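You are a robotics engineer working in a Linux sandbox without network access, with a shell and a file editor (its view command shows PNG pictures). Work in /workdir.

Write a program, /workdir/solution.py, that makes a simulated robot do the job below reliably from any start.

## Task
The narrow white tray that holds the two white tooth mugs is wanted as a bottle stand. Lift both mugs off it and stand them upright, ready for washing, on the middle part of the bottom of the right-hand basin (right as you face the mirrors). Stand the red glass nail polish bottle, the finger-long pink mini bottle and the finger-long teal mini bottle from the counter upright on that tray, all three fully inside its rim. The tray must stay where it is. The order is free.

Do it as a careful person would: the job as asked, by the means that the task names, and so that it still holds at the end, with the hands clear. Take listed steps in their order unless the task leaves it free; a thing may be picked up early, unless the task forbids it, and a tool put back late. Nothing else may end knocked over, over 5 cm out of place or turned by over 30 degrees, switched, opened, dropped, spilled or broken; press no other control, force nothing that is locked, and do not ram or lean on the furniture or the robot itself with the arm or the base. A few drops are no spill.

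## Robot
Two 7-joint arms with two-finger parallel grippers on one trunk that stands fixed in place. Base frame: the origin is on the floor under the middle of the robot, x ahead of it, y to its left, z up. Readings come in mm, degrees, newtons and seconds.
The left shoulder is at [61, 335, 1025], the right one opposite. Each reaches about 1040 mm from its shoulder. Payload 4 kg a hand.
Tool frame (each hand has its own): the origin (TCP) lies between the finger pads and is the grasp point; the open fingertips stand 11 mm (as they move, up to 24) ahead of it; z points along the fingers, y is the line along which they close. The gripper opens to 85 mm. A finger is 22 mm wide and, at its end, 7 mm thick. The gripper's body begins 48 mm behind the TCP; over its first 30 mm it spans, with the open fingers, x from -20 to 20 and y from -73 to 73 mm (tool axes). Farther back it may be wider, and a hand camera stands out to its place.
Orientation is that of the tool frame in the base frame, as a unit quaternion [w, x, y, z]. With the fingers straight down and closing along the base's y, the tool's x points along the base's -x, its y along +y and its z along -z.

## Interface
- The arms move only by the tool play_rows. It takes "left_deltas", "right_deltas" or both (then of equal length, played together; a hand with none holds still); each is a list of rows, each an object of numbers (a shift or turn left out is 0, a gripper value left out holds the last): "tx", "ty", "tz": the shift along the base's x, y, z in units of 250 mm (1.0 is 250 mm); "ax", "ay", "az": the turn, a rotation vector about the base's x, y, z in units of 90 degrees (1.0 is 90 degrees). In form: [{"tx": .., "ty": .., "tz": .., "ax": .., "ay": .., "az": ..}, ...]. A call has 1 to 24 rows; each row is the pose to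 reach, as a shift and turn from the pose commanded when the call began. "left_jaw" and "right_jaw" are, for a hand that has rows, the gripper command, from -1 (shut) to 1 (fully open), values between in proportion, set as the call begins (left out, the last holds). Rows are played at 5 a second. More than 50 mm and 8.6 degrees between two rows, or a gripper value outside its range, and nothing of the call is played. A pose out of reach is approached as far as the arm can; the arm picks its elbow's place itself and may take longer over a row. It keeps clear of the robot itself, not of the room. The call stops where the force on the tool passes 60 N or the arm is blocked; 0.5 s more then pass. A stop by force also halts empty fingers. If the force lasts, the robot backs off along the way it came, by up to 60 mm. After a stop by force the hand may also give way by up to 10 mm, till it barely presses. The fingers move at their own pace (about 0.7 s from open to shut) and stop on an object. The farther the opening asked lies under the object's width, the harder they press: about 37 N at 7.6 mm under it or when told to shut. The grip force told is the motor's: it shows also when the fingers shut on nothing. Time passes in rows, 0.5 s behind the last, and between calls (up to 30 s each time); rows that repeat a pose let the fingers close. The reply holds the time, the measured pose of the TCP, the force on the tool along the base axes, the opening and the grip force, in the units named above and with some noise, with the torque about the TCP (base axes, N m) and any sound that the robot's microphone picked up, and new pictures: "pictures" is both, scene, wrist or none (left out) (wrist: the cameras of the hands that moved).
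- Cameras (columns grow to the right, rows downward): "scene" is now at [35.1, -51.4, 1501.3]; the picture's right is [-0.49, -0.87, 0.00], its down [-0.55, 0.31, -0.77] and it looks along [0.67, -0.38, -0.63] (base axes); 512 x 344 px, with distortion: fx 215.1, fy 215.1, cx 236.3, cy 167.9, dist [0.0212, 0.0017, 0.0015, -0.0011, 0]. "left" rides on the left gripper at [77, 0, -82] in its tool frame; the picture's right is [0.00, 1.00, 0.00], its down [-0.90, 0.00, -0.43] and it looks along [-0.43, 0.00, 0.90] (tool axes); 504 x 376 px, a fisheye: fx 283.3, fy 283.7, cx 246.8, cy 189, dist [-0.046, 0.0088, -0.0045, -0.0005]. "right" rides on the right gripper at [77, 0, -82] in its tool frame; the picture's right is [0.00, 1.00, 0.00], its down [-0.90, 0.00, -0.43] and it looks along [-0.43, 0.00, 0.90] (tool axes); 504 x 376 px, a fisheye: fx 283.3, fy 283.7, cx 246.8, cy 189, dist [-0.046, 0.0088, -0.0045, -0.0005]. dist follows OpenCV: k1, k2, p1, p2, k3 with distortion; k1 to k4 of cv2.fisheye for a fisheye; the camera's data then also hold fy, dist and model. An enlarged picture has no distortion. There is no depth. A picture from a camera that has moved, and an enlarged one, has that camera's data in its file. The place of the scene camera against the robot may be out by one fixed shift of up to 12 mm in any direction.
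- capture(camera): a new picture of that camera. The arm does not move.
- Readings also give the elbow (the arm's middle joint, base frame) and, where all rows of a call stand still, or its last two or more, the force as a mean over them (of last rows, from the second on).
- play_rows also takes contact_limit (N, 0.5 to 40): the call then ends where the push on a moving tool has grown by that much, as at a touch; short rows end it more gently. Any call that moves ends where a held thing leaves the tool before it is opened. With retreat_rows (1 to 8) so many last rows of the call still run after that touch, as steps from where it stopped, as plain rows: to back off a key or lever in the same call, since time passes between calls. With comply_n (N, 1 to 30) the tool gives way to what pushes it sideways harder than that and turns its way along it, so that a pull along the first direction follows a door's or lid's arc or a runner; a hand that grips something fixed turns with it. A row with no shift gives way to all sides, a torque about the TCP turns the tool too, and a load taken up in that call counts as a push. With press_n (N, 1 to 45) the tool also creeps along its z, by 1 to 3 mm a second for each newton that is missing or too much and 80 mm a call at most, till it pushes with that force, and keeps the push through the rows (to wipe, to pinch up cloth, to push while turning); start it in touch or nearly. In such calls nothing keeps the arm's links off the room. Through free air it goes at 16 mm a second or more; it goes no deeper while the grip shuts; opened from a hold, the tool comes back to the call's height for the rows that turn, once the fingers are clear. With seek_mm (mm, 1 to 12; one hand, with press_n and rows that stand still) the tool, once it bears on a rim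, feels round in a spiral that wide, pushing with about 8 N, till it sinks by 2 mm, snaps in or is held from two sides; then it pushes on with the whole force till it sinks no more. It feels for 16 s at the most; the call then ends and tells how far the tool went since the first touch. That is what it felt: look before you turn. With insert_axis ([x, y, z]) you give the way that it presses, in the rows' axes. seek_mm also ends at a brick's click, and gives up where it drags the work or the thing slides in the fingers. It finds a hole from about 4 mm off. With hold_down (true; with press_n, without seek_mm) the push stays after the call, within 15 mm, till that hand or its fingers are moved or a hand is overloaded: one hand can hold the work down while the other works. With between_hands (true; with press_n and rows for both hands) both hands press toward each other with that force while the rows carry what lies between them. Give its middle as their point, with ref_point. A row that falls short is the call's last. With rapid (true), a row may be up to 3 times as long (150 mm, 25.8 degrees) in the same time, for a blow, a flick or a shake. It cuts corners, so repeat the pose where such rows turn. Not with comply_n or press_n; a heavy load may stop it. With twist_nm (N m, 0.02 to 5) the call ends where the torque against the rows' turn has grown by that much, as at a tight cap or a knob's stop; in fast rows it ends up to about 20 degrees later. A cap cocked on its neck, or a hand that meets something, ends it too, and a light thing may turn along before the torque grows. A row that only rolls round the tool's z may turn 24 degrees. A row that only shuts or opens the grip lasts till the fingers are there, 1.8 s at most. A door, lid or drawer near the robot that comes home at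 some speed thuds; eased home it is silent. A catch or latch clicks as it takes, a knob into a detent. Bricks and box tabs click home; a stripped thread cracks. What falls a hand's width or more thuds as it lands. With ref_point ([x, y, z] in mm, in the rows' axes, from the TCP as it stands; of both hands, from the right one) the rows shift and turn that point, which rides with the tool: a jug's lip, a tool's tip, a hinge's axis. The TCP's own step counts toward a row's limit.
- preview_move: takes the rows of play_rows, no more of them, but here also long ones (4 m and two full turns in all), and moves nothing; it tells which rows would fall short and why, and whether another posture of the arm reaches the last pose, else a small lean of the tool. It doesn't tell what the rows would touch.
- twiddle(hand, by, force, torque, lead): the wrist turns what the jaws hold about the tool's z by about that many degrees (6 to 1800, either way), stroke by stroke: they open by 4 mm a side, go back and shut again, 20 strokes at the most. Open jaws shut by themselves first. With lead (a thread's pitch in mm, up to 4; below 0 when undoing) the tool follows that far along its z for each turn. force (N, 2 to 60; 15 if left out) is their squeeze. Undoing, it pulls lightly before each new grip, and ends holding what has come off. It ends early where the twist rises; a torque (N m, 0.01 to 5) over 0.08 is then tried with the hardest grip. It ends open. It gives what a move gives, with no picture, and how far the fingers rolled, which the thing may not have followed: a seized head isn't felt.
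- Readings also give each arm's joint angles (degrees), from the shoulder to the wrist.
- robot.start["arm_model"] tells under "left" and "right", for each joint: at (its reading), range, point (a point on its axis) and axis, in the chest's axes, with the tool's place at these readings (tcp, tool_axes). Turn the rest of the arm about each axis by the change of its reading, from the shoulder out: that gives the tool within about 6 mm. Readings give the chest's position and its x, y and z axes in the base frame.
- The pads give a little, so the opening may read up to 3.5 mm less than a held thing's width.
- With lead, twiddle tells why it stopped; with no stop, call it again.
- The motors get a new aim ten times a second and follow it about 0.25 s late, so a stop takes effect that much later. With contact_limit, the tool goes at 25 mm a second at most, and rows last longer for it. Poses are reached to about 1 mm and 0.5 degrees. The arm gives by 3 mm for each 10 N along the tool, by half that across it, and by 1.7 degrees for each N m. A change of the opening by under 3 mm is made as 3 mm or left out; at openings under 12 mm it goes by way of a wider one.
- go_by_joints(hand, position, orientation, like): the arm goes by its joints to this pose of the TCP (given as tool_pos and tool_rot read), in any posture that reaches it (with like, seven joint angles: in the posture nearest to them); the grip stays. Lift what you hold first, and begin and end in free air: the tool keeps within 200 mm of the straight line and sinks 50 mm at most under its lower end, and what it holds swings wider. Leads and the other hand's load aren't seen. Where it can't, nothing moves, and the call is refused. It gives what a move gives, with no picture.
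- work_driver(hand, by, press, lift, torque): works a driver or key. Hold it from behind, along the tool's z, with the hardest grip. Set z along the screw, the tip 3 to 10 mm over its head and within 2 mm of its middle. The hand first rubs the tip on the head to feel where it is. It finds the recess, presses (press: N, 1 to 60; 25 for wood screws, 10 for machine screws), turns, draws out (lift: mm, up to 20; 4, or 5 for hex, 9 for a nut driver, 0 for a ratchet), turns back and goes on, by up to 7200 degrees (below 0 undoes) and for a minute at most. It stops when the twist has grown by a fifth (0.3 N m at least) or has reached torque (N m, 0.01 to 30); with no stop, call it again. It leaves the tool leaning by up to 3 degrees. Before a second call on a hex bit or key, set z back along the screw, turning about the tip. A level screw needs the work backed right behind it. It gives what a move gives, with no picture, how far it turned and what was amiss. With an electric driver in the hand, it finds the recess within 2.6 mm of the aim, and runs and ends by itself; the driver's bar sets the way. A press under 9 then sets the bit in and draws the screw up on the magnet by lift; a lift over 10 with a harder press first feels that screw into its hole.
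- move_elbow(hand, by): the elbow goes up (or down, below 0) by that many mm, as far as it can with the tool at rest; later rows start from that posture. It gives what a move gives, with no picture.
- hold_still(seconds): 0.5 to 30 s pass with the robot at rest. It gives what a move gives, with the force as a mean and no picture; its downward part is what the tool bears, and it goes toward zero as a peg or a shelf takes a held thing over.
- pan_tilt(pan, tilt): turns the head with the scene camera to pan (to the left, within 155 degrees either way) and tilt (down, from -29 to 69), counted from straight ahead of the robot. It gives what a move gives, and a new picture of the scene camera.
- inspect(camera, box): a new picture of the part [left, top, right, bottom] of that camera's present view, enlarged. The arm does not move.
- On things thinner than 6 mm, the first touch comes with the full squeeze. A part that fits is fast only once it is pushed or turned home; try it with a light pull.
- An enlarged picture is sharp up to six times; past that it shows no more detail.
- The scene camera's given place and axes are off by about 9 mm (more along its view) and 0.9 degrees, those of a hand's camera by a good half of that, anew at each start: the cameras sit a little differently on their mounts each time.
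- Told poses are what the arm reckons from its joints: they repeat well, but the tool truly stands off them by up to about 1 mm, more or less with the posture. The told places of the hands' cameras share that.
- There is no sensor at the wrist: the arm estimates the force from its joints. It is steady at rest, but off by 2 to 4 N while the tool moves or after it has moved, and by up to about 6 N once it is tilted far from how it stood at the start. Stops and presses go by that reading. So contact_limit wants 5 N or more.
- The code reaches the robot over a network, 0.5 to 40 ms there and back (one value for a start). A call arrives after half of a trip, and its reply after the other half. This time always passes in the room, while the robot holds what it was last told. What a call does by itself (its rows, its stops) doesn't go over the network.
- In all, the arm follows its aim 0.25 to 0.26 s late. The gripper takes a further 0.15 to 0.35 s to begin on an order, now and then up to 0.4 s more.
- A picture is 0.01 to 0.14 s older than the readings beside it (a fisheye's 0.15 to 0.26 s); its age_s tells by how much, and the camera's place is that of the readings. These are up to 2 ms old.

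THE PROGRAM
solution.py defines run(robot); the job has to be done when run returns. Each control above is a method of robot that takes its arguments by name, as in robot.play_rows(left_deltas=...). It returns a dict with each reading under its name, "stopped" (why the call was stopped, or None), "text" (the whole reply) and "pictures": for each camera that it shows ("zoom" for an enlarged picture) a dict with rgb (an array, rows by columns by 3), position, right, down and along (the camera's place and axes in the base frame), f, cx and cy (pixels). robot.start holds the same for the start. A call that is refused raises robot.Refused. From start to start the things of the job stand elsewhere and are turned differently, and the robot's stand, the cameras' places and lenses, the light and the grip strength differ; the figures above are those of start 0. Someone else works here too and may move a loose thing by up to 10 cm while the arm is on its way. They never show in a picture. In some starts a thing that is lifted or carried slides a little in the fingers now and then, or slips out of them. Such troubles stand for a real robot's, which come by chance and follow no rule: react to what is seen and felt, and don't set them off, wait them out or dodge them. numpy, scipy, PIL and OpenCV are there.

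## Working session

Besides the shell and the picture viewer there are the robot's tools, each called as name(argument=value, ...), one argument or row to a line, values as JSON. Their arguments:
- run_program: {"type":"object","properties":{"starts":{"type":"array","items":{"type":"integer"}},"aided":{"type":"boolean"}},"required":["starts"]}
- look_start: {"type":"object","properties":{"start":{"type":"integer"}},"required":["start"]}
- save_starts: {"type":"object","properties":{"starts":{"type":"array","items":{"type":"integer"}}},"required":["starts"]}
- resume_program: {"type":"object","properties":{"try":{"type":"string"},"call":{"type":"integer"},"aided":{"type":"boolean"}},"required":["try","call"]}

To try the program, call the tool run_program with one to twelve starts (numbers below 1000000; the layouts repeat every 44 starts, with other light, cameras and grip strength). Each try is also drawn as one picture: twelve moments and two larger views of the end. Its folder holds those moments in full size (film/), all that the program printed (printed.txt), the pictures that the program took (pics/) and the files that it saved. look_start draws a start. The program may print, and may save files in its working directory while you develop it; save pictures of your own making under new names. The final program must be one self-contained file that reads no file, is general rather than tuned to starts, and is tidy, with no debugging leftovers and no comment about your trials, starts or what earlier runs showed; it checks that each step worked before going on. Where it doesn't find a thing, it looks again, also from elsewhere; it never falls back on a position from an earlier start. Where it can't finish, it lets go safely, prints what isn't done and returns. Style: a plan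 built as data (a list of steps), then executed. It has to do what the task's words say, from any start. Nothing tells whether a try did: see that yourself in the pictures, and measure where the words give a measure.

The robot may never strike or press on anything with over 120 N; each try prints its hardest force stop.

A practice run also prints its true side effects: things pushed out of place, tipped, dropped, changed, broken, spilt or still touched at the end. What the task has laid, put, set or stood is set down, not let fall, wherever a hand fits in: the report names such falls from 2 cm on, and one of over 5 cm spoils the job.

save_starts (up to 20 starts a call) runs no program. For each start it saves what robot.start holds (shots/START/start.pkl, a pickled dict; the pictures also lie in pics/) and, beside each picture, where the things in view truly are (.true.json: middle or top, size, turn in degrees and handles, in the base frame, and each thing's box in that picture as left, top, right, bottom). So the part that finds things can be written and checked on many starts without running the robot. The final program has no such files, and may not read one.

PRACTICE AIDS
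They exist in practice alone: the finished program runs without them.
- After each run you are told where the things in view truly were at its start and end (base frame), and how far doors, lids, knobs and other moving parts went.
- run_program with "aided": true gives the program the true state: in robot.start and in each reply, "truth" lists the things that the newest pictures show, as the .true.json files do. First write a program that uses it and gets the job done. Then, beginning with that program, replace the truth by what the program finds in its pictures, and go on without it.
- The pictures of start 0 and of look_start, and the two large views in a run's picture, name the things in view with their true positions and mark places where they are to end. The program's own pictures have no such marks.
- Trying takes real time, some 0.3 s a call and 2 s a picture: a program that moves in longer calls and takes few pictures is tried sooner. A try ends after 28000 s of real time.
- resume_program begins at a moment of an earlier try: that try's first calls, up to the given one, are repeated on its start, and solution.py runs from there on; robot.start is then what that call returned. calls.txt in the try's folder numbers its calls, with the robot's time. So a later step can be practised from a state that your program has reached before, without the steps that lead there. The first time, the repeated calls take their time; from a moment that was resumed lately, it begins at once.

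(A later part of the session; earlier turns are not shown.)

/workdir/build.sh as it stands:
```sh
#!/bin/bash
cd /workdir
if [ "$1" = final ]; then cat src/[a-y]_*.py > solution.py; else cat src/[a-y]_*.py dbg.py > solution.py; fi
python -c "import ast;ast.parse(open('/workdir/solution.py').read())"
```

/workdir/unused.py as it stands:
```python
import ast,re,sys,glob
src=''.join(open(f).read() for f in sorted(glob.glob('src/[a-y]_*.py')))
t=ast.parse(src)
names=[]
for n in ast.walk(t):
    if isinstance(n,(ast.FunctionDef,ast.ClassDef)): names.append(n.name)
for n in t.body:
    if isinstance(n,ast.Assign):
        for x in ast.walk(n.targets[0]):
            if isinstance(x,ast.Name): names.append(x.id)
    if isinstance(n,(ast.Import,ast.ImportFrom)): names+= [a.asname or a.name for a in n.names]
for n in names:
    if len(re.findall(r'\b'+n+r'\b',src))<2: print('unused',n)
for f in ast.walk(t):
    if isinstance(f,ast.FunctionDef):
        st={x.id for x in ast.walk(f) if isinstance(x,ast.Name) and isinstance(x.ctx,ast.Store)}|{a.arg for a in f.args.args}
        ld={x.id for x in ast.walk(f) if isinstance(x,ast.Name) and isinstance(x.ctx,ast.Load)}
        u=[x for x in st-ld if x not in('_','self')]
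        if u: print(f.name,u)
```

```bash
cd /workdir && cut -c1-230 runs/048_start2150/log.txt | tail -50; cat src/j_watch.py
```

```text
[33]    in sight 1.00 score 1.72 blended ERR [-7.1 -3.4  0. ] tilt0
[33] tray [203.9 116.8 929. ] 4.14 0.59 ERR [-7.3 -1.9  0. ] tilt0 yaw -0.0
[33] SURVEY 48s {'teal m': [127.0, -422.0, 813.0, 0], 'first ': [-21.0, -51.0, 827.0, 0], 'second': [34.0, -110.0, 827.0, 0], 'nail p': [159.0, 118.0, 929.0, 0], 'pink m': [247.0, 107.0, 929.0, 0]}
[33] PLAN 1s [('teal m', 0.0, 0.0)]
[36] stand nail polish [159.9 118.5 929. ] e0.70 c0.73 s1.72 ERR [-4.3 -2.2  0. ] tilt0
[36]    in sight 1.00 score 1.72 blended ERR [-4.5 -2.3  0. ] tilt0
[36] stand pink mini bottle [249.2 107.7 929. ] e0.61 c0.96 s1.76 ERR [-5.2 -2.9  0. ] tilt0
[36]    in sight 1.00 score 1.76 blended ERR [-5.9 -2.9  0. ] tilt0
[36] tray [205.4 115.2 929. ] 4.10 0.56 ERR [-5.8 -3.5  0. ] tilt0 yaw -0.1
[38] TAKE teal mini bottle right sur0 t38u h-30 c0.7 at[ 127.2 -421.5  868. ] empty[-35, 20, 51, -69, 40, 102] loaded[0, 0, 60, 0, 0, 130]
[39] opening 45.00 -> 45.30 F [ 0.4 -0.4  1.7] [  57.6 -381.8  970.1]
[41] stand teal mini bottle [ 128.1 -423.   813. ] e0.66 c0.99 s1.85 ERR [ 0.9 -4.8  0. ] tilt0
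[41]    in sight 1.00 score 1.85 blended ERR [ 0.4 -4.4  0. ] tilt0
[44] stand teal mini bottle [ 127.4 -422.1  813. ] e0.62 c0.99 s1.80 ERR [ 0.1 -3.9  0. ] tilt0
[44]    in sight 1.00 score 1.80 blended ERR [ 0.3 -4.1  0. ] tilt0
[46] opening 0.00 -> 29.10 F [ 0.8 -2.8  1.5] [ 127.9 -422.4  867.3]
[48] imprint 374 TRUE shift [ 1.5  2.5 -1.2] tilt 0
[51] held teal mini bottle  n374 shift [0. 0. 0.] swivel 0.0 q0 0 w29.1 TRUE shift [ 2.   2.  -1.9] tilt 0 (est 0.4)
[54] held teal mini bottle  n374 shift [0. 0. 0.] swivel 0.0 q0 0 w29.1 TRUE shift [ 2.4  2.5 -1.9] tilt 0 (est 0.4)
[58] held teal mini bottle  n374 shift [0. 0. 0.] swivel 0.0 q0 0 w29.1 TRUE shift [ 4.1  2.1 -1.9] tilt 1 (est 0.1)
[59] stand nail polish [161.5 118.1 929. ] e0.49 c0.83 s1.47 ERR [-2.7 -2.6  0. ] tilt0
[59]    in sight 0.52 score 1.47 blended ERR [-3.3 -2.6  0. ] tilt0
[59]    in sight 0.02 score 0.17 blended 
[63] held teal mini bottle  n374 shift [0. 0. 0.] swivel 0.0 q0 0 w29.1 TRUE shift [ 3.3  1.9 -2.6] tilt 1 (est 0.1)
[63] LEAVE teal mini bottle [205.4 115.2 929. ] right sur0 t38u h-6 c7.5 at[205.6 115.2 983.3] empty[-40, 4, 51, -80, 8, 102] loaded[0, 0, 95, -90, 0, 105]
[65] STOPPED play_rows stopped in row 12 (right hand): the force on the tool changed by as much as was asked; the commanded pose now 
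[66] glide stopped in row 12 (right  [ 0.  -0.6  7.1] F [-0.2 -1.6  0.2] [ 16.  56. -37.  47.  62.  60. 121.]
[67] opening 40.50 -> 40.50 F [-0.3 -1.3  0. ] [205.7 114.6 983.5]
[71] stand teal mini bottle [201.  114.6 929. ] e0.57 c0.73 s1.52 ERR [-0.2 -2.8  0. ] tilt0
[79] stand first mug [-16.9 -53.1 827. ] e0.83 c0.93 s2.31 ERR [ 0.5 -2.   0.5] tilt0
[79] stand first mug [  39.4 -113.   827. ] e0.78 c0.87 s2.17 ERR [-0.5 -1.1  0.5] tilt0
[79] stand nail polish [162.4 115.9 929. ] e0.67 c0.88 s1.79 ERR [-1.8 -4.8  0. ] tilt0
[79]    in sight 1.00 score 1.79 blended ERR [-3.2 -4.1  0. ] tilt0
[79] stand nail polish [162.6 116.  929. ] e0.68 c0.88 s1.80 ERR [-1.6 -4.7  0. ] tilt0
[79]    in sight 1.00 score 1.80 blended ERR [-3.1 -4.1  0. ] tilt0
[79] stand pink mini bottle [252.4 104.4 929. ] e0.61 c0.53 s1.41 
[79] stand pink mini bottle [253.2 104.3 929. ] e0.57 c0.56 s1.38 
[79] stand teal mini bottle [203.  113.3 929. ] e0.61 c0.83 s1.65 ERR [ 1.8 -4.2  0. ] tilt0
[79]    in sight 0.70 score 1.65 blended ERR [ 1.7 -3.7  0. ] tilt0
[79] stand teal mini bottle [204.1 113.6 929. ] e0.62 c0.84 s1.67 ERR [ 2.9 -3.9  0. ] tilt0
[79]    in sight 0.69 score 1.67 blended ERR [ 2.1 -3.6  0. ] tilt0
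[82] stand nail polish [162.8 118.1 929. ] e0.71 c0.82 s1.82 ERR [-1.3 -2.6  0. ] tilt0
[82] stand pink mini bottle [249.1 106.8 929. ] e0.59 c0.30 s1.01 ERR [-5.3 -3.7  0. ] tilt0
[82]    in sight 0.56 score 1.01 blended ERR [-4.8 -4.1  0. ] tilt0
[82] stand teal mini bottle [203.7 114.6 929. ] e0.61 c0.76 s1.60 ERR [ 2.5 -2.8  0. ] tilt0
[82]    in sight 0.74 score 1.60 blended ERR [ 2.3 -3.   0. ] tilt0
[82] tray [208. 115. 929.] 3.71 0.58 ERR [-3.2 -3.7  0. ] tilt0 yaw -0.5
[82] SURVEY 12s {'first ': [-19.0, -52.0, 827.0, 0], 'second': [37.0, -112.0, 827.0, 0], 'nail p': [162.0, 118.0, 929.0, 0], 'pink m': [250.0, 107.0, 929.0, 0], 'teal m': [204.0, 114.0, 929.0, 0]}
[82] PLAN 0s []
[83] PRINT Everything is in place.
# ---------------------------------------------------------------- looking for the things

@dataclass(frozen=True)
class Area:
    """A part of the furniture on which things may be."""
    low: tuple
    high: tuple

    def places(self, step):
        return grid(*(np.arange(a, b, step) for a, b in zip(self.low, self.high)))

    def holds(self, point):
        return bool(((point[:2] > np.subtract(self.low, 15)) & (point[:2] < np.add(self.high, 15))).all())

    def tiles(self):
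        cuts = [np.linspace(a, b, 1 + int(np.ceil((b - a) / 230))) for a, b in zip(self.low, self.high)]
        spans = itertools.product(*(zip(cut, cut[1:]) for cut in cuts))
        return [Area(*zip(*span)) for span in spans]

    def corners(self, scene):
        z = support(scene, np.mean([self.low, self.high], 0)[None])[0]
        return grid(*([a - 40, b + 40] for a, b in zip(self.low, self.high)), [z, z + 95])


LEDGE = Area((150, -280), (270, 300))
BOTTOM = Area((-75, -200), (110, 200))
COUNTER = Area((-90, -640), (272, -296))


def support(scene, places):
    """The height of the surface at each (u, v)."""
    u, v = places[:, 0], np.abs(places[:, 1])
    ledge = np.full(len(places), TRAY_FLOOR_Z)
    if scene.tray is not None:
        ledge[tray_margin(scene.tray, np.c_[places[:, :2], ledge]) < 0] = LEDGE_Z
    hollow = np.interp(v, *zip(*HOLLOW_PROFILES[-1][1]))
    return np.where(places[:, 1] < -BASIN_HALF_V, COUNTER_Z, np.where(u > LEDGE_FRONT_U - 10, ledge, hollow))


def box_round(pose, shape, margin):
    reach = shape.radius + margin
    return pose.apply(grid([-reach, reach], [-reach, reach], [-margin / 2, shape.height + margin / 2]))


def towel_mask(view):
    """The patches of dark cloth that show where the towel hangs."""
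    cloth = cv2.morphologyEx(np.uint8(colour_maps(view)["towel"] > 0.5), cv2.MORPH_OPEN, np.ones((7, 7)))
    patches = np.float32(cv2.connectedComponents(cloth)[1])
    hits = view.sample(patches, view.project(towel_sheet()), cv2.INTER_NEAREST)
    return cv2.erode(np.uint8(np.isin(patches, hits[hits > 0])), np.ones((5, 5))) > 0


def with_hidden(view, things, depth=None):
    """The same view, knowing what these things and the towel cover."""
    view = copy.copy(view)
    view.free = np.where(towel_mask(view), 0, view.free)
    for name, pose in things.items():
        hide_thing(view, SHAPES[name], pose, depth)
    return view


def without_fixtures(view):
    """The same view with the plug, the tap and the like blanked out, since their edges resemble a mug's."""
    view, ball = copy.copy(view), unit(grid(*[[-1, 0, 1]] * 3))
    view.hide(circle(PLUG + 4 * UP, PLUG_RADIUS + 6, 24)[0], depth=0)
    for start, end, radius in FURNITURE_RODS + ((TAP + 15 * UP, TAP + 130 * UP, 25),):
        view.hide(np.r_[start + radius * ball, end + radius * ball], depth=0)
    return view


@dataclass
class Find:
    """How a thing fits a picture best."""
    pose: Pose
    edges: float
    colours: float
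    shape: Shape
    in_sight: float = 1.0                                  # how much of it would show where it was expected

    @property
    def middle(self):
        return self.pose.apply(UP * self.shape.height / 2)

    @property
    def score(self):
        """Over 1 where the thing seems to be there."""
        if self.shape is MUG:
            return min(self.edges / (0.36 if upright(self.pose) else 0.42), self.colours / 0.3 + 0.5)
        return min((self.edges + 0.5 * self.colours) / 0.62, self.colours / 0.3)

    @property
    def beyond_doubt(self):
        return upright(self.pose) and self.score > 1.4

    @property
    def hidden(self):
        return self.in_sight < 0.4


def find_standing(view, scene, shape, places, step, trust=0.0):
    def placing(some):
        return np.c_[some, support(scene, some)], np.tile(UP, (len(some), 1))

    return Find(*fit_thing(view, shape, placing, places, [0.7 * step] * 2, trust), shape)


def find_lying(view, scene, shape, places, step, trust=0.0):
    def placing(some):
        axes = about_z(some[:, 2])[..., 0]
        middles = np.c_[some[:, :2], support(scene, some) + shape.lying_height]
        return middles - axes * shape.height / 2, axes

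    guesses = combined(places, np.arange(0, 360, 15))
    return Find(*fit_thing(view, shape, placing, guesses, [0.7 * step, 0.7 * step, 7], trust), shape)


def is_vacant(scene, shape, places):
    """For each (u, v), whether a thing there would not be inside the furniture or another thing."""
    middles = np.float32(np.c_[places, support(scene, places) + shape.radius + 8])
    vacant = furniture_field()(middles) > shape.radius - 9
    for name, pose in scene.things.items():
        apart = np.linalg.norm(places - pose.apply(UP * SHAPES[name].height / 2)[:2], axis=1)
        vacant &= apart > 0.8 * (shape.radius + SHAPES[name].radius)
    return vacant


def find_in(view, scene, shape, area, lying):
    """The best fits of a thing anywhere in an area, leaving out what the known things take up in the picture."""
    view = with_hidden(without_fixtures(view) if shape is MUG else view, scene.things, depth=0)
    for finder, step in [(find_standing, 4.0)] + [(find_lying, 7.0)] * lying:
        places = area.places(step)
        if len(places := places[is_vacant(scene, shape, places)]):
            yield finder(view, scene, shape, places, step)


def share_in_the_open(eye, shape, pose):
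    """How much of a thing can be seen past the furniture and the towel; nothing by a camera that may be in that."""
    points = thing_balls(shape, pose)[:, :3]
    clear = (sight_gaps(towel_field(), eye, points) > 8) & (sight_gaps(furniture_field(), eye, points) > -2)
    return float(clear.mean()) if towel_field()(np.float32([eye]))[0] > 30 else 0.0


def blended(known, found, ray):
    """A newly found pose weighed against a known one; along a level line of sight a picture tells little."""
    axes = about_z(azimuth(ray))[:, :2]
    errors = (0.5 + 0.003 * np.linalg.norm(ray)) / np.array([max(-unit(ray)[2], 0.15), 1])
    off, spread = (found.place - known.place) @ axes, np.hypot(errors, 2.7)
    if not upright(known) or np.linalg.norm(off / spread) > 3.5:
        return found
    return found.shifted(-axes @ (off * np.square(errors / spread)))


def find_near(view, scene, name, reach=24.0):
    """A thing close to where it is believed to be; a fit some way off has to be clearly the better one."""
    shape, pose, others, eye = SHAPES[name], scene.things[name], scene.moved(name), view.pose.place
    view = with_hidden(view, others.things)

    def within(limit):
        places = pose.apply(UP * shape.height / 2)[:2] + Area((-limit, -limit), (limit, limit)).places(2.5)
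        return (find_standing if upright(pose) else find_lying)(view, others, shape, places, 2.5, trust=0.6)

    find = within(reach)
    if find.pose.gap(pose)[0] > 10 and (close := within(6.0)).edges > find.edges - 0.15:
        find = close
    share_seen = float(Facing(view, shape, pose.place[None], pose.turn[None, :, 2]).share_seen()[0])
    return replace(find, pose=blended(pose, find.pose, pose.apply(UP * shape.grip_height) - eye),
                   in_sight=min(share_seen, share_in_the_open(eye, shape, pose)))


def find_tray(view, scene, guesses):
    return fit_tray(with_hidden(view, scene.things), guesses)


def search_tray(views, scene):
    """The tray anywhere on the ledge, but under the things there if there are several; None if it doesn't show."""
    on_ledge = [pose.place for pose in scene.things.values() if LEDGE.holds(pose.place) and upright(pose)]
    fits = [(None, 0.25)]
    for tile, view in views:
        places = tile.places(4.0)
        if len(on_ledge) > 1:
            places = places[np.linalg.norm(places - np.mean(on_ledge, 0)[:2], axis=1) < 30]
        if len(places):
            fits.append(find_tray(view, scene, combined(places, np.arange(-90, 90, 6))))
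    return max(fits, key=lambda fit: fit[1])[0]
```

```bash
cd /workdir && ./build.sh final && cp solution.py final_v2.py && python unused.py; awk 'length>120' solution.py | wc -l
```

```text
unused __matmul__
unused __call__
look_at_tray ['_step']
0
```

run_program(
  starts=[2202,2203,2206,2207,2210,2211,2214,2215,2218,2219,2222,2223],
)

```text
start 2202: the program ran to its end; ended at 496 s after 286 calls; force stops 0; side effects: none; picture: runs/049_start2202/film.png
truly, at the start (base frame, mm): tooth mug middle [895.0, -7.0, 967.0], turned -41.0 degrees; far basin top [662.0, -165.0, 827.0], turned 180.0 degrees; tooth mug middle [851.0, -57.0, 967.0], turned -41.0 degrees; nail polish middle [589.0, -491.0, 848.0], turned 87.0 degrees; mug tray middle [871.0, -33.0, 931.0], turned -41.0 degrees; mini body lotion bottle middle [600.0, -611.0, 859.0], turned 98.0 degrees; mug tray top [871.0, -33.0, 929.0], turned -41.0 degrees; mini shampoo bottle middle [782.0, -577.0, 859.0], turned 131.0 degrees
truly, at the end (base frame, mm): tooth mug middle [639.0, -210.0, 864.0], turned -122.0 degrees; far basin top [662.0, -165.0, 827.0], turned 180.0 degrees; tooth mug middle [696.0, -274.0, 864.0], turned -114.0 degrees; nail polish middle [905.0, -5.0, 964.0], turned 66.0 degrees; mug tray middle [871.0, -33.0, 931.0], turned -41.0 degrees; mini body lotion bottle middle [870.0, -33.0, 975.0], turned 67.0 degrees; mug tray top [871.0, -33.0, 929.0], turned -41.0 degrees; mini shampoo bottle middle [833.0, -61.0, 975.0], turned 160.0 degrees
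truly, parts that move: far tap lever turns from 0 (shut) to 25 (open) degrees: -0 at the start, -0 to -0 on the way, -0 at the end; far basin pop-up plug slides from -9 (shut) to 3 (open) mm: -9 at the start, -9 to -9 on the way, -9 at the end; mirror door turns from 0 (shut) to 100 (open) degrees: 0 at the start, 0 to 0 on the way, 0 at the end; hair dryer button slides from 0 (shut) to 2 (open) mm: -0 at the start, -0 to -0 on the way, -0 at the end; near tap lever turns from 0 (shut) to 25 (open) degrees: -0 at the start, -0 to -0 on the way, -0 at the end; near basin pop-up plug slides from -9 (shut) to 3 (open) mm: -9 at the start, -9 to -9 on the way, -9 at the end
the right hand fell short: it was held back by 3 mm
Everything is in place.

start 2203: the program ran to its end; ended at 468 s after 251 calls; force stops 0; side effects: none; picture: runs/049_start2203/film.png
truly, at the start (base frame, mm): tooth mug middle [854.0, -84.0, 967.0], turned -78.0 degrees; far basin top [612.0, -215.0, 827.0], turned 180.0 degrees; tooth mug middle [788.0, -98.0, 967.0], turned -78.0 degrees; nail polish middle [556.0, -587.0, 848.0], turned -72.0 degrees; mug tray middle [818.0, -91.0, 931.0], turned -78.0 degrees; mini body lotion bottle middle [563.0, -664.0, 859.0], turned 32.0 degrees; mini shampoo bottle middle [708.0, -669.0, 859.0], turned -94.0 degrees; near tap lever middle [801.0, 471.0, 1051.0], turned to -0.0 degrees (shut 0.0, open 25.0); near basin pop-up plug middle [650.0, 475.0, 843.0], slid to -9.0 (shut -9.0, open 3.0)
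truly, at the end (base frame, mm): tooth mug middle [589.0, -261.0, 864.0], turned 167.0 degrees; far basin top [612.0, -215.0, 827.0], turned 180.0 degrees; tooth mug middle [644.0, -322.0, 864.0], turned -134.0 degrees; nail polish middle [866.0, -88.0, 964.0], turned -50.0 degrees; mug tray middle [818.0, -91.0, 931.0], turned -78.0 degrees; mini body lotion bottle middle [817.0, -90.0, 975.0], turned 164.0 degrees; mug tray top [818.0, -91.0, 929.0], turned -78.0 degrees; mini shampoo bottle middle [773.0, -90.0, 975.0], turned -12.0 degrees
truly, parts that move: near tap lever turns from 0 (shut) to 25 (open) degrees: -0 at the start, -0 to -0 on the way, -0 at the end; near basin pop-up plug slides from -9 (shut) to 3 (open) mm: -9 at the start, -9 to -9 on the way, -9 at the end; far tap lever turns from 0 (shut) to 25 (open) degrees: -0 at the start, -0 to -0 on the way, -0 at the end; far basin pop-up plug slides from -9 (shut) to 3 (open) mm: -9 at the start, -9 to -9 on the way, -9 at the end; mirror door turns from 0 (shut) to 100 (open) degrees: 0 at the start, 0 to 0 on the way, 0 at the end; hair dryer button slides from 0 (shut) to 2 (open) mm: -0 at the start, -0 to -0 on the way, -0 at the end
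Everything is in place.

start 2206: the program ran to its end; ended at 467 s after 267 calls; force stops 0; side effects: none; picture: runs/049_start2206/film.png
truly, at the start (base frame, mm): tooth mug middle [780.0, -34.0, 967.0], turned 108.0 degrees; far basin top [612.0, -115.0, 827.0], turned 180.0 degrees; tooth mug middle [843.0, -13.0, 967.0], turned 108.0 degrees; nail polish middle [732.0, -577.0, 848.0], turned 84.0 degrees; mug tray middle [813.0, -23.0, 931.0], turned 108.0 degrees; mini body lotion bottle middle [635.0, -517.0, 859.0], turned 149.0 degrees; mini shampoo bottle middle [577.0, -511.0, 859.0], turned 3.0 degrees; near basin pop-up plug middle [650.0, 575.0, 843.0], slid to -9.0 (shut -9.0, open 3.0); near tap lever middle [801.0, 571.0, 1051.0], turned to -0.0 degrees (shut 0.0, open 25.0)
truly, at the end (base frame, mm): tooth mug middle [645.0, -229.0, 864.0], turned 83.0 degrees; far basin top [612.0, -115.0, 827.0], turned 180.0 degrees; tooth mug middle [587.0, -161.0, 864.0], turned 20.0 degrees; nail polish middle [772.0, -29.0, 964.0], turned 173.0 degrees; mug tray middle [813.0, -23.0, 931.0], turned 108.0 degrees; mini body lotion bottle middle [863.0, -17.0, 975.0], turned -30.0 degrees; mug tray top [813.0, -23.0, 929.0], turned 108.0 degrees; mini shampoo bottle middle [813.0, -23.0, 975.0], turned 41.0 degrees
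truly, parts that move: near basin pop-up plug slides from -9 (shut) to 3 (open) mm: -9 at the start, -9 to -9 on the way, -9 at the end; near tap lever turns from 0 (shut) to 25 (open) degrees: -0 at the start, -0 to -0 on the way, -0 at the end; far tap lever turns from 0 (shut) to 25 (open) degrees: -0 at the start, -0 to -0 on the way, -0 at the end; far basin pop-up plug slides from -9 (shut) to 3 (open) mm: -9 at the start, -9 to -9 on the way, -9 at the end; mirror door turns from 0 (shut) to 100 (open) degrees: 0 at the start, 0 to 0 on the way, 0 at the end; hair dryer button slides from 0 (shut) to 2 (open) mm: -0 at the start, -0 to -0 on the way, -0 at the end; hand soap pump slides from 0 (shut) to 13 (open) mm: -0 at the start, -0 to -0 on the way, -0 at the end; vacuum button slides from 0 (shut) to 2 (open) mm: -0 at the start, -0 to -0 on the way, -0 at the end
Everything is in place.

start 2207: the program ran to its end; ended at 389 s after 217 calls; force stops 0; side effects: none; picture: runs/049_start2207/film.png
truly, at the start (base frame, mm): tooth mug middle [848.0, 1.0, 967.0], turned 10.0 degrees; far basin top [662.0, -165.0, 827.0], turned 180.0 degrees; tooth mug middle [859.0, -65.0, 967.0], turned 10.0 degrees; nail polish middle [607.0, -567.0, 848.0], turned -121.0 degrees; mug tray middle [854.0, -33.0, 931.0], turned 10.0 degrees; mini body lotion bottle middle [756.0, -688.0, 859.0], turned 126.0 degrees; mug tray top [854.0, -33.0, 929.0], turned 10.0 degrees; mini shampoo bottle middle [795.0, -558.0, 859.0], turned 42.0 degrees
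truly, at the end (base frame, mm): tooth mug middle [633.0, -211.0, 864.0], turned -90.0 degrees; far basin top [662.0, -165.0, 827.0], turned 180.0 degrees; tooth mug middle [689.0, -274.0, 864.0], turned -41.0 degrees; nail polish middle [855.0, 12.0, 964.0], turned -71.0 degrees; mug tray middle [854.0, -33.0, 931.0], turned 10.0 degrees; mini body lotion bottle middle [868.0, -76.0, 975.0], turned -175.0 degrees; mug tray top [854.0, -33.0, 929.0], turned 10.0 degrees; mini shampoo bottle middle [842.0, -34.0, 975.0], turned 72.0 degrees
truly, parts that move: far tap lever turns from 0 (shut) to 25 (open) degrees: -0 at the start, -0 to -0 on the way, -0 at the end; far basin pop-up plug slides from -9 (shut) to 3 (open) mm: -9 at the start, -9 to -9 on the way, -9 at the end; hair dryer button slides from 0 (shut) to 2 (open) mm: -0 at the start, -0 to -0 on the way, -0 at the end; mirror door turns from 0 (shut) to 100 (open) degrees: 0 at the start, 0 to 0 on the way, 0 at the end
Everything is in place.

start 2210: the program ran to its end; ended at 460 s after 260 calls; force stops 0; side effects: none; picture: runs/049_start2210/film.png
truly, at the start (base frame, mm): tooth mug middle [847.0, 141.0, 967.0], turned 156.0 degrees; far basin top [662.0, -15.0, 827.0], turned -180.0 degrees; tooth mug middle [874.0, 202.0, 967.0], turned 156.0 degrees; nail polish middle [723.0, -400.0, 848.0], turned 78.0 degrees; mug tray middle [861.0, 173.0, 931.0], turned 156.0 degrees; mini body lotion bottle middle [810.0, -544.0, 859.0], turned 145.0 degrees; mug tray top [861.0, 173.0, 929.0], turned 156.0 degrees; mini shampoo bottle middle [688.0, -329.0, 859.0], turned -99.0 degrees; cleaning rag middle [652.0, 330.0, 825.0], its own corners [[740.0, 352.0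, 816.0], [582.0, 348.0, 816.0], [584.0, 297.0, 816.0], [734.0, 311.0, 816.0]], 53% lying open; far basin pop-up plug middle [700.0, -15.0, 843.0], slid to -9.0 (shut -9.0, open 3.0)
truly, at the end (base frame, mm): tooth mug middle [699.0, -125.0, 864.0], turned 166.0 degrees; far basin top [662.0, -15.0, 827.0], turned -180.0 degrees; tooth mug middle [645.0, -63.0, 864.0], turned 86.0 degrees; nail polish middle [859.0, 172.0, 964.0], turned 74.0 degrees; mug tray middle [861.0, 173.0, 931.0], turned 156.0 degrees; mini body lotion bottle middle [888.0, 212.0, 975.0], turned -172.0 degrees; mug tray top [861.0, 173.0, 929.0], turned 156.0 degrees; mini shampoo bottle middle [831.0, 137.0, 975.0], turned -143.0 degrees
truly, parts that move: far basin pop-up plug slides from -9 (shut) to 3 (open) mm: -9 at the start, -9 to -9 on the way, -9 at the end; far tap lever turns from 0 (shut) to 25 (open) degrees: -0 at the start, -0 to -0 on the way, -0 at the end; mirror door turns from 0 (shut) to 100 (open) degrees: 0 at the start, 0 to 0 on the way, 0 at the end; hair dryer button slides from 0 (shut) to 2 (open) mm: -0 at the start, -0 to -0 on the way, -0 at the end; near tap lever turns from 0 (shut) to 25 (open) degrees: -0 at the start, -0 to -0 on the way, -0 at the end; near basin pop-up plug slides from -9 (shut) to 3 (open) mm: -9 at the start, -9 to -9 on the way, -9 at the end; hand soap pump slides from 0 (shut) to 13 (open) mm: -0 at the start, -0 to -0 on the way, -0 at the end
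Everything is in place.

start 2211: the program ran to its end; ended at 468 s after 262 calls; force stops 0; side effects: none; picture: runs/049_start2211/film.png
truly, at the start (base frame, mm): tooth mug middle [778.0, 171.0, 967.0], turned 80.0 degrees; far basin top [612.0, 35.0, 827.0], turned 180.0 degrees; tooth mug middle [844.0, 159.0, 967.0], turned 80.0 degrees; nail polish middle [687.0, -280.0, 848.0], turned 6.0 degrees; mug tray middle [812.0, 165.0, 931.0], turned 80.0 degrees; mini body lotion bottle middle [675.0, -406.0, 859.0], turned -126.0 degrees; mini shampoo bottle middle [613.0, -411.0, 859.0], turned -122.0 degrees; far basin pop-up plug middle [650.0, 35.0, 843.0], slid to -9.0 (shut -9.0, open 3.0); squeegee middle [853.0, -172.0, 1016.0], turned -172.0 degrees
truly, at the end (base frame, mm): tooth mug middle [642.0, -74.0, 864.0], turned 51.0 degrees; far basin top [612.0, 35.0, 827.0], turned 180.0 degrees; tooth mug middle [586.0, -12.0, 864.0], turned -4.0 degrees; nail polish middle [774.0, 178.0, 964.0], turned -33.0 degrees; mug tray middle [812.0, 165.0, 931.0], turned 80.0 degrees; mini body lotion bottle middle [857.0, 145.0, 975.0], turned -161.0 degrees; mug tray top [812.0, 165.0, 929.0], turned 80.0 degrees; mini shampoo bottle middle [813.0, 164.0, 975.0], turned -83.0 degrees; hair dryer button middle [626.0, -634.0, 868.0], slid to -0.0 (shut 0.0, open 2.0)
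truly, parts that move: far basin pop-up plug slides from -9 (shut) to 3 (open) mm: -9 at the start, -9 to -9 on the way, -9 at the end; far tap lever turns from 0 (shut) to 25 (open) degrees: -0 at the start, -0 to -0 on the way, -0 at the end; mirror door turns from 0 (shut) to 100 (open) degrees: 0 at the start, 0 to 0 on the way, 0 at the end; hair dryer button slides from 0 (shut) to 2 (open) mm: -0 at the start, -0 to -0 on the way, -0 at the end; near tap lever turns from 0 (shut) to 25 (open) degrees: -0 at the start, -0 to -0 on the way, -0 at the end; hand soap pump slides from 0 (shut) to 13 (open) mm: -0 at the start, -0 to -0 on the way, -0 at the end; near basin pop-up plug slides from -9 (shut) to 3 (open) mm: -9 at the start, -9 to -9 on the way, -9 at the end
Everything is in place.

start 2214: the program ran to its end; ended at 397 s after 225 calls; force stops 0; side effects: none; picture: runs/049_start2214/film.png
truly, at the start (base frame, mm): tooth mug middle [841.0, -4.0, 967.0], turned -10.0 degrees; far basin top [612.0, -165.0, 827.0], turned 180.0 degrees; tooth mug middle [829.0, -70.0, 967.0], turned -10.0 degrees; nail polish middle [620.0, -484.0, 848.0], turned 175.0 degrees; mug tray middle [835.0, -38.0, 931.0], turned -10.0 degrees; mini body lotion bottle middle [761.0, -691.0, 859.0], turned -49.0 degrees; mug tray top [835.0, -38.0, 929.0], turned -10.0 degrees; mini shampoo bottle middle [618.0, -642.0, 859.0], turned -149.0 degrees; near basin pop-up plug middle [650.0, 525.0, 843.0], slid to -9.0 (shut -9.0, open 3.0); near tap lever middle [801.0, 521.0, 1051.0], turned to -0.0 degrees (shut 0.0, open 25.0); hand soap dispenser middle [822.0, 697.0, 992.0], turned -30.0 degrees; soap tray middle [822.0, 722.0, 931.0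], turned 180.0 degrees; squeegee middle [853.0, -372.0, 1016.0], turned -172.0 degrees
truly, at the end (base frame, mm): tooth mug middle [586.0, -210.0, 864.0], turned -115.0 degrees; far basin top [612.0, -165.0, 827.0], turned 180.0 degrees; tooth mug middle [643.0, -273.0, 864.0], turned -42.0 degrees; nail polish middle [852.0, 3.0, 964.0], turned 130.0 degrees; mug tray middle [835.0, -38.0, 931.0], turned -10.0 degrees; mini body lotion bottle middle [838.0, -83.0, 975.0], turned 10.0 degrees; mug tray top [835.0, -38.0, 929.0], turned -10.0 degrees; mini shampoo bottle middle [828.0, -34.0, 975.0], turned -51.0 degrees
truly, parts that move: near basin pop-up plug slides from -9 (shut) to 3 (open) mm: -9 at the start, -9 to -9 on the way, -9 at the end; near tap lever turns from 0 (shut) to 25 (open) degrees: -0 at the start, -0 to -0 on the way, -0 at the end; far tap lever turns from 0 (shut) to 25 (open) degrees: -0 at the start, -0 to -0 on the way, -0 at the end; far basin pop-up plug slides from -9 (shut) to 3 (open) mm: -9 at the start, -9 to -9 on the way, -9 at the end; mirror door turns from 0 (shut) to 100 (open) degrees: 0 at the start, 0 to 0 on the way, 0 at the end; hair dryer button slides from 0 (shut) to 2 (open) mm: -0 at the start, -0 to -0 on the way, -0 at the end; hand soap pump slides from 0 (shut) to 13 (open) mm: -0 at the start, -0 to -0 on the way, -0 at the end
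Everything is in place.

start 2215: the program ran to its end; ended at 418 s after 242 calls; force stops 0; side effects: none; picture: runs/049_start2215/film.png
truly, at the start (base frame, mm): tooth mug middle [827.0, -26.0, 967.0], turned -28.0 degrees; far basin top [612.0, -165.0, 827.0], turned 180.0 degrees; tooth mug middle [796.0, -86.0, 967.0], turned -28.0 degrees; nail polish middle [624.0, -641.0, 848.0], turned -101.0 degrees; mug tray middle [811.0, -57.0, 931.0], turned -28.0 degrees; mini body lotion bottle middle [564.0, -565.0, 859.0], turned -35.0 degrees; mug tray top [811.0, -57.0, 929.0], turned -28.0 degrees; mini shampoo bottle middle [631.0, -581.0, 859.0], turned 3.0 degrees; near basin pop-up plug middle [650.0, 525.0, 843.0], slid to -9.0 (shut -9.0, open 3.0); near tap lever middle [801.0, 521.0, 1051.0], turned to -0.0 degrees (shut 0.0, open 25.0)
truly, at the end (base frame, mm): tooth mug middle [592.0, -212.0, 864.0], turned -112.0 degrees; far basin top [612.0, -165.0, 827.0], turned 180.0 degrees; tooth mug middle [650.0, -274.0, 864.0], turned -54.0 degrees; nail polish middle [784.0, -91.0, 964.0], turned -139.0 degrees; mug tray middle [811.0, -57.0, 931.0], turned -28.0 degrees; mini body lotion bottle middle [838.0, -20.0, 975.0], turned 17.0 degrees; mug tray top [811.0, -57.0, 929.0], turned -28.0 degrees; mini shampoo bottle middle [807.0, -57.0, 975.0], turned 30.0 degrees
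truly, parts that move: near basin pop-up plug slides from -9 (shut) to 3 (open) mm: -9 at the start, -9 to -9 on the way, -9 at the end; near tap lever turns from 0 (shut) to 25 (open) degrees: -0 at the start, -0 to -0 on the way, -0 at the end; far tap lever turns from 0 (shut) to 25 (open) degrees: -0 at the start, -0 to -0 on the way, -0 at the end; far basin pop-up plug slides from -9 (shut) to 3 (open) mm: -9 at the start, -9 to -9 on the way, -9 at the end; mirror door turns from 0 (shut) to 100 (open) degrees: 0 at the start, 0 to 0 on the way, 0 at the end; hair dryer button slides from 0 (shut) to 2 (open) mm: -0 at the start, -0 to -0 on the way, -0 at the end; hand soap pump slides from 0 (shut) to 13 (open) mm: -0 at the start, -0 to -0 on the way, -0 at the end
Everything is in place.

start 2218: the program ran to its end; ended at 454 s after 252 calls; force stops 0; side effects: none; picture: runs/049_start2218/film.png
truly, at the start (base frame, mm): tooth mug middle [469.0, 713.0, 967.0], turned 89.0 degrees; far basin top [479.0, 458.0, 827.0], turned -135.0 degrees; tooth mug middle [536.0, 712.0, 967.0], turned 89.0 degrees; nail polish middle [897.0, 197.0, 848.0], turned 134.0 degrees; mug tray middle [504.0, 712.0, 931.0], turned 89.0 degrees; mini body lotion bottle middle [824.0, 84.0, 859.0], turned -2.0 degrees; mug tray top [504.0, 712.0, 929.0], turned 89.0 degrees; mini shampoo bottle middle [774.0, 314.0, 859.0], turned 165.0 degrees; far tap lever middle [616.0, 588.0, 1051.0], turned to -0.0 degrees (shut 0.0, open 25.0); far basin pop-up plug middle [505.0, 484.0, 843.0], slid to -9.0 (shut -9.0, open 3.0); hand towel middle [460.0, 826.0, 1220.0], its own corners [[452.0, 876.0, 982.0], [515.0, 740.0, 996.0], [426.0, 913.0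, 1235.0], [367.0, 780.0, 1239.0]], 8% lying open; cleaning rag middle [227.0, 694.0, 825.0], its own corners [[275.0, 772.0, 816.0], [165.0, 657.0, 816.0], [202.0, 623.0, 816.0], [299.0, 739.0, 816.0]], 53% lying open; squeegee middle [795.0, 482.0, 1016.0], turned -127.0 degrees
truly, at the end (base frame, mm): tooth mug middle [578.0, 406.0, 864.0], turned 69.0 degrees; far basin top [479.0, 458.0, 827.0], turned -135.0 degrees; tooth mug middle [495.0, 410.0, 864.0], turned -12.0 degrees; nail polish middle [461.0, 706.0, 964.0], turned -132.0 degrees; mug tray middle [504.0, 712.0, 931.0], turned 89.0 degrees; mini body lotion bottle middle [549.0, 719.0, 975.0], turned 94.0 degrees; mug tray top [504.0, 712.0, 929.0], turned 89.0 degrees; mini shampoo bottle middle [502.0, 712.0, 975.0], turned 180.0 degrees; big flush button middle [212.0, -561.0, 1044.0], slid to -0.0 (shut 0.0, open 5.0); toilet roll middle [377.0, -504.0, 794.0], turned 0.0 degrees; cleaning rag middle [227.0, 694.0, 825.0], its own corners [[275.0, 772.0, 816.0], [165.0, 657.0, 816.0], [202.0, 623.0, 816.0], [299.0, 739.0, 816.0]], 53% lying open; near tap lever middle [127.0, 1076.0, 1051.0], turned to -0.0 degrees (shut 0.0, open 25.0); small flush button middle [99.0, -561.0, 1044.0], slid to -0.0 (shut 0.0, open 5.0); near basin pop-up plug middle [17.0, 972.0, 843.0], slid to -9.0 (shut -9.0, open 3.0)
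truly, parts that move: far tap lever turns from 0 (shut) to 25 (open) degrees: -0 at the start, -0 to -0 on the way, -0 at the end; far basin pop-up plug slides from -9 (shut) to 3 (open) mm: -9 at the start, -9 to -9 on the way, -9 at the end; big flush button slides from 0 (shut) to 5 (open) mm: -0 at the start, -0 to -0 on the way, -0 at the end; small flush button slides from 0 (shut) to 5 (open) mm: -0 at the start, -0 to -0 on the way, -0 at the end; hair dryer button slides from 0 (shut) to 2 (open) mm: -0 at the start, -0 to -0 on the way, -0 at the end; mirror door turns from 0 (shut) to 100 (open) degrees: 0 at the start, 0 to 0 on the way, 0 at the end; near basin pop-up plug slides from -9 (shut) to 3 (open) mm: -9 at the start, -9 to -9 on the way, -9 at the end; near tap lever turns from 0 (shut) to 25 (open) degrees: -0 at the start, -0 to -0 on the way, -0 at the end
Everything is in place.

start 2219: the program ran to its end; ended at 392 s after 223 calls; force stops 0; side effects: none; picture: runs/049_start2219/film.png
truly, at the start (base frame, mm): tooth mug middle [803.0, 192.0, 967.0], turned 1.0 degrees; far basin top [612.0, 35.0, 827.0], turned 180.0 degrees; tooth mug middle [805.0, 125.0, 967.0], turned 1.0 degrees; nail polish middle [729.0, -457.0, 848.0], turned 82.0 degrees; mug tray middle [804.0, 157.0, 931.0], turned 1.0 degrees; mini body lotion bottle middle [610.0, -301.0, 859.0], turned -30.0 degrees; mug tray top [804.0, 157.0, 929.0], turned 1.0 degrees; mini shampoo bottle middle [668.0, -332.0, 859.0], turned 171.0 degrees; far basin pop-up plug middle [650.0, 35.0, 843.0], slid to -9.0 (shut -9.0, open 3.0); cleaning rag middle [602.0, 380.0, 825.0], its own corners [[690.0, 401.0, 816.0], [532.0, 398.0, 816.0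], [534.0, 347.0, 816.0], [684.0, 361.0, 816.0]], 53% lying open
truly, at the end (base frame, mm): tooth mug middle [584.0, -12.0, 864.0], turned -99.0 degrees; far basin top [612.0, 35.0, 827.0], turned 180.0 degrees; tooth mug middle [641.0, -75.0, 864.0], turned -33.0 degrees; nail polish middle [814.0, 202.0, 964.0], turned -166.0 degrees; mug tray middle [804.0, 157.0, 931.0], turned 1.0 degrees; mini body lotion bottle middle [818.0, 112.0, 975.0], turned -87.0 degrees; mug tray top [804.0, 157.0, 929.0], turned 1.0 degrees; mini shampoo bottle middle [798.0, 156.0, 975.0], turned 132.0 degrees; hair dryer button middle [626.0, -634.0, 868.0], slid to -0.0 (shut 0.0, open 2.0)
truly, parts that move: far basin pop-up plug slides from -9 (shut) to 3 (open) mm: -9 at the start, -9 to -9 on the way, -9 at the end; far tap lever turns from 0 (shut) to 25 (open) degrees: -0 at the start, -0 to -0 on the way, -0 at the end; mirror door turns from 0 (shut) to 100 (open) degrees: 0 at the start, 0 to 0 on the way, 0 at the end; hair dryer button slides from 0 (shut) to 2 (open) mm: -0 at the start, -0 to -0 on the way, -0 at the end
Everything is in place.

start 2222: the program ran to its end; ended at 398 s after 224 calls; force stops 0; side effects: none; picture: runs/049_start2222/film.png
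truly, at the start (base frame, mm): tooth mug middle [828.0, 21.0, 967.0], turned -151.0 degrees; far basin top [612.0, -165.0, 827.0], turned 180.0 degrees; tooth mug middle [795.0, 80.0, 967.0], turned -151.0 degrees; nail polish middle [690.0, -550.0, 848.0], turned -81.0 degrees; mug tray middle [811.0, 52.0, 931.0], turned -151.0 degrees; mini body lotion bottle middle [534.0, -532.0, 859.0], turned -132.0 degrees; mug tray top [811.0, 52.0, 929.0], turned -151.0 degrees; mini shampoo bottle middle [652.0, -679.0, 859.0], turned -108.0 degrees; near basin pop-up plug middle [650.0, 525.0, 843.0], slid to -9.0 (shut -9.0, open 3.0); near tap lever middle [801.0, 521.0, 1051.0], turned to -0.0 degrees (shut 0.0, open 25.0); hand soap dispenser middle [822.0, 697.0, 992.0], turned -30.0 degrees; soap tray middle [822.0, 722.0, 931.0], turned 180.0 degrees
truly, at the end (base frame, mm): tooth mug middle [583.0, -211.0, 864.0], turned 109.0 degrees; far basin top [612.0, -165.0, 827.0], turned 180.0 degrees; tooth mug middle [640.0, -275.0, 864.0], turned -142.0 degrees; nail polish middle [825.0, 10.0, 964.0], turned -91.0 degrees; mug tray middle [811.0, 52.0, 931.0], turned -151.0 degrees; mini body lotion bottle middle [817.0, 54.0, 975.0], turned -133.0 degrees; mug tray top [811.0, 52.0, 929.0], turned -151.0 degrees; mini shampoo bottle middle [778.0, 87.0, 975.0], turned -29.0 degrees
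truly, parts that move: near basin pop-up plug slides from -9 (shut) to 3 (open) mm: -9 at the start, -9 to -9 on the way, -9 at the end; near tap lever turns from 0 (shut) to 25 (open) degrees: -0 at the start, -0 to -0 on the way, -0 at the end; far tap lever turns from 0 (shut) to 25 (open) degrees: -0 at the start, -0 to -0 on the way, -0 at the end; far basin pop-up plug slides from -9 (shut) to 3 (open) mm: -9 at the start, -9 to -9 on the way, -9 at the end; mirror door turns from 0 (shut) to 100 (open) degrees: 0 at the start, 0 to 0 on the way, 0 at the end; hair dryer button slides from 0 (shut) to 2 (open) mm: -0 at the start, -0 to -0 on the way, -0 at the end
Everything is in place.

start 2223: the program ran to its end; ended at 395 s after 223 calls; force stops 0; side effects: none; picture: runs/049_start2223/film.png
truly, at the start (base frame, mm): tooth mug middle [833.0, -37.0, 967.0], turned 171.0 degrees; far basin top [612.0, -115.0, 827.0], turned -180.0 degrees; tooth mug middle [843.0, 30.0, 967.0], turned 171.0 degrees; nail polish middle [680.0, -440.0, 848.0], turned -160.0 degrees; mug tray middle [838.0, -2.0, 931.0], turned 171.0 degrees; mini body lotion bottle middle [545.0, -639.0, 859.0], turned -82.0 degrees; mug tray top [838.0, -2.0, 929.0], turned 171.0 degrees; mini shampoo bottle middle [649.0, -553.0, 859.0], turned -21.0 degrees; cleaning rag middle [602.0, 230.0, 825.0], its own corners [[690.0, 252.0, 816.0], [532.0, 248.0, 816.0], [534.0, 197.0, 816.0], [684.0, 211.0, 816.0]], 53% lying open; far basin pop-up plug middle [650.0, -115.0, 843.0], slid to -9.0 (shut -9.0, open 3.0); far tap lever middle [801.0, -120.0, 1051.0], turned to -0.0 degrees (shut 0.0, open 25.0); hand towel middle [860.0, 158.0, 1220.0], its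 own corners [[890.0, 200.0, 982.0], [836.0, 51.0, 997.0], [897.0, 244.0, 1235.0], [761.0, 192.0, 1239.0]], 9% lying open
truly, at the end (base frame, mm): tooth mug middle [644.0, -224.0, 864.0], turned 152.0 degrees; far basin top [612.0, -115.0, 827.0], turned -180.0 degrees; tooth mug middle [589.0, -161.0, 864.0], turned 71.0 degrees; nail polish middle [855.0, 40.0, 964.0], turned 178.0 degrees; mug tray middle [838.0, -2.0, 931.0], turned 171.0 degrees; mini body lotion bottle middle [842.0, -47.0, 975.0], turned -2.0 degrees; mug tray top [838.0, -2.0, 929.0], turned 171.0 degrees; mini shampoo bottle middle [831.0, -2.0, 975.0], turned 69.0 degrees
truly, parts that move: far basin pop-up plug slides from -9 (shut) to 3 (open) mm: -9 at the start, -9 to -9 on the way, -9 at the end; far tap lever turns from 0 (shut) to 25 (open) degrees: -0 at the start, -0 to -0 on the way, -0 at the end; mirror door turns from 0 (shut) to 100 (open) degrees: 0 at the start, 0 to 0 on the way, 0 at the end; hair dryer button slides from 0 (shut) to 2 (open) mm: -0 at the start, -0 to -0 on the way, -0 at the end; near tap lever turns from 0 (shut) to 25 (open) degrees: -0 at the start, -0 to -0 on the way, -0 at the end; near basin pop-up plug slides from -9 (shut) to 3 (open) mm: -9 at the start, -9 to -9 on the way, -9 at the end
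Everything is in place.
```

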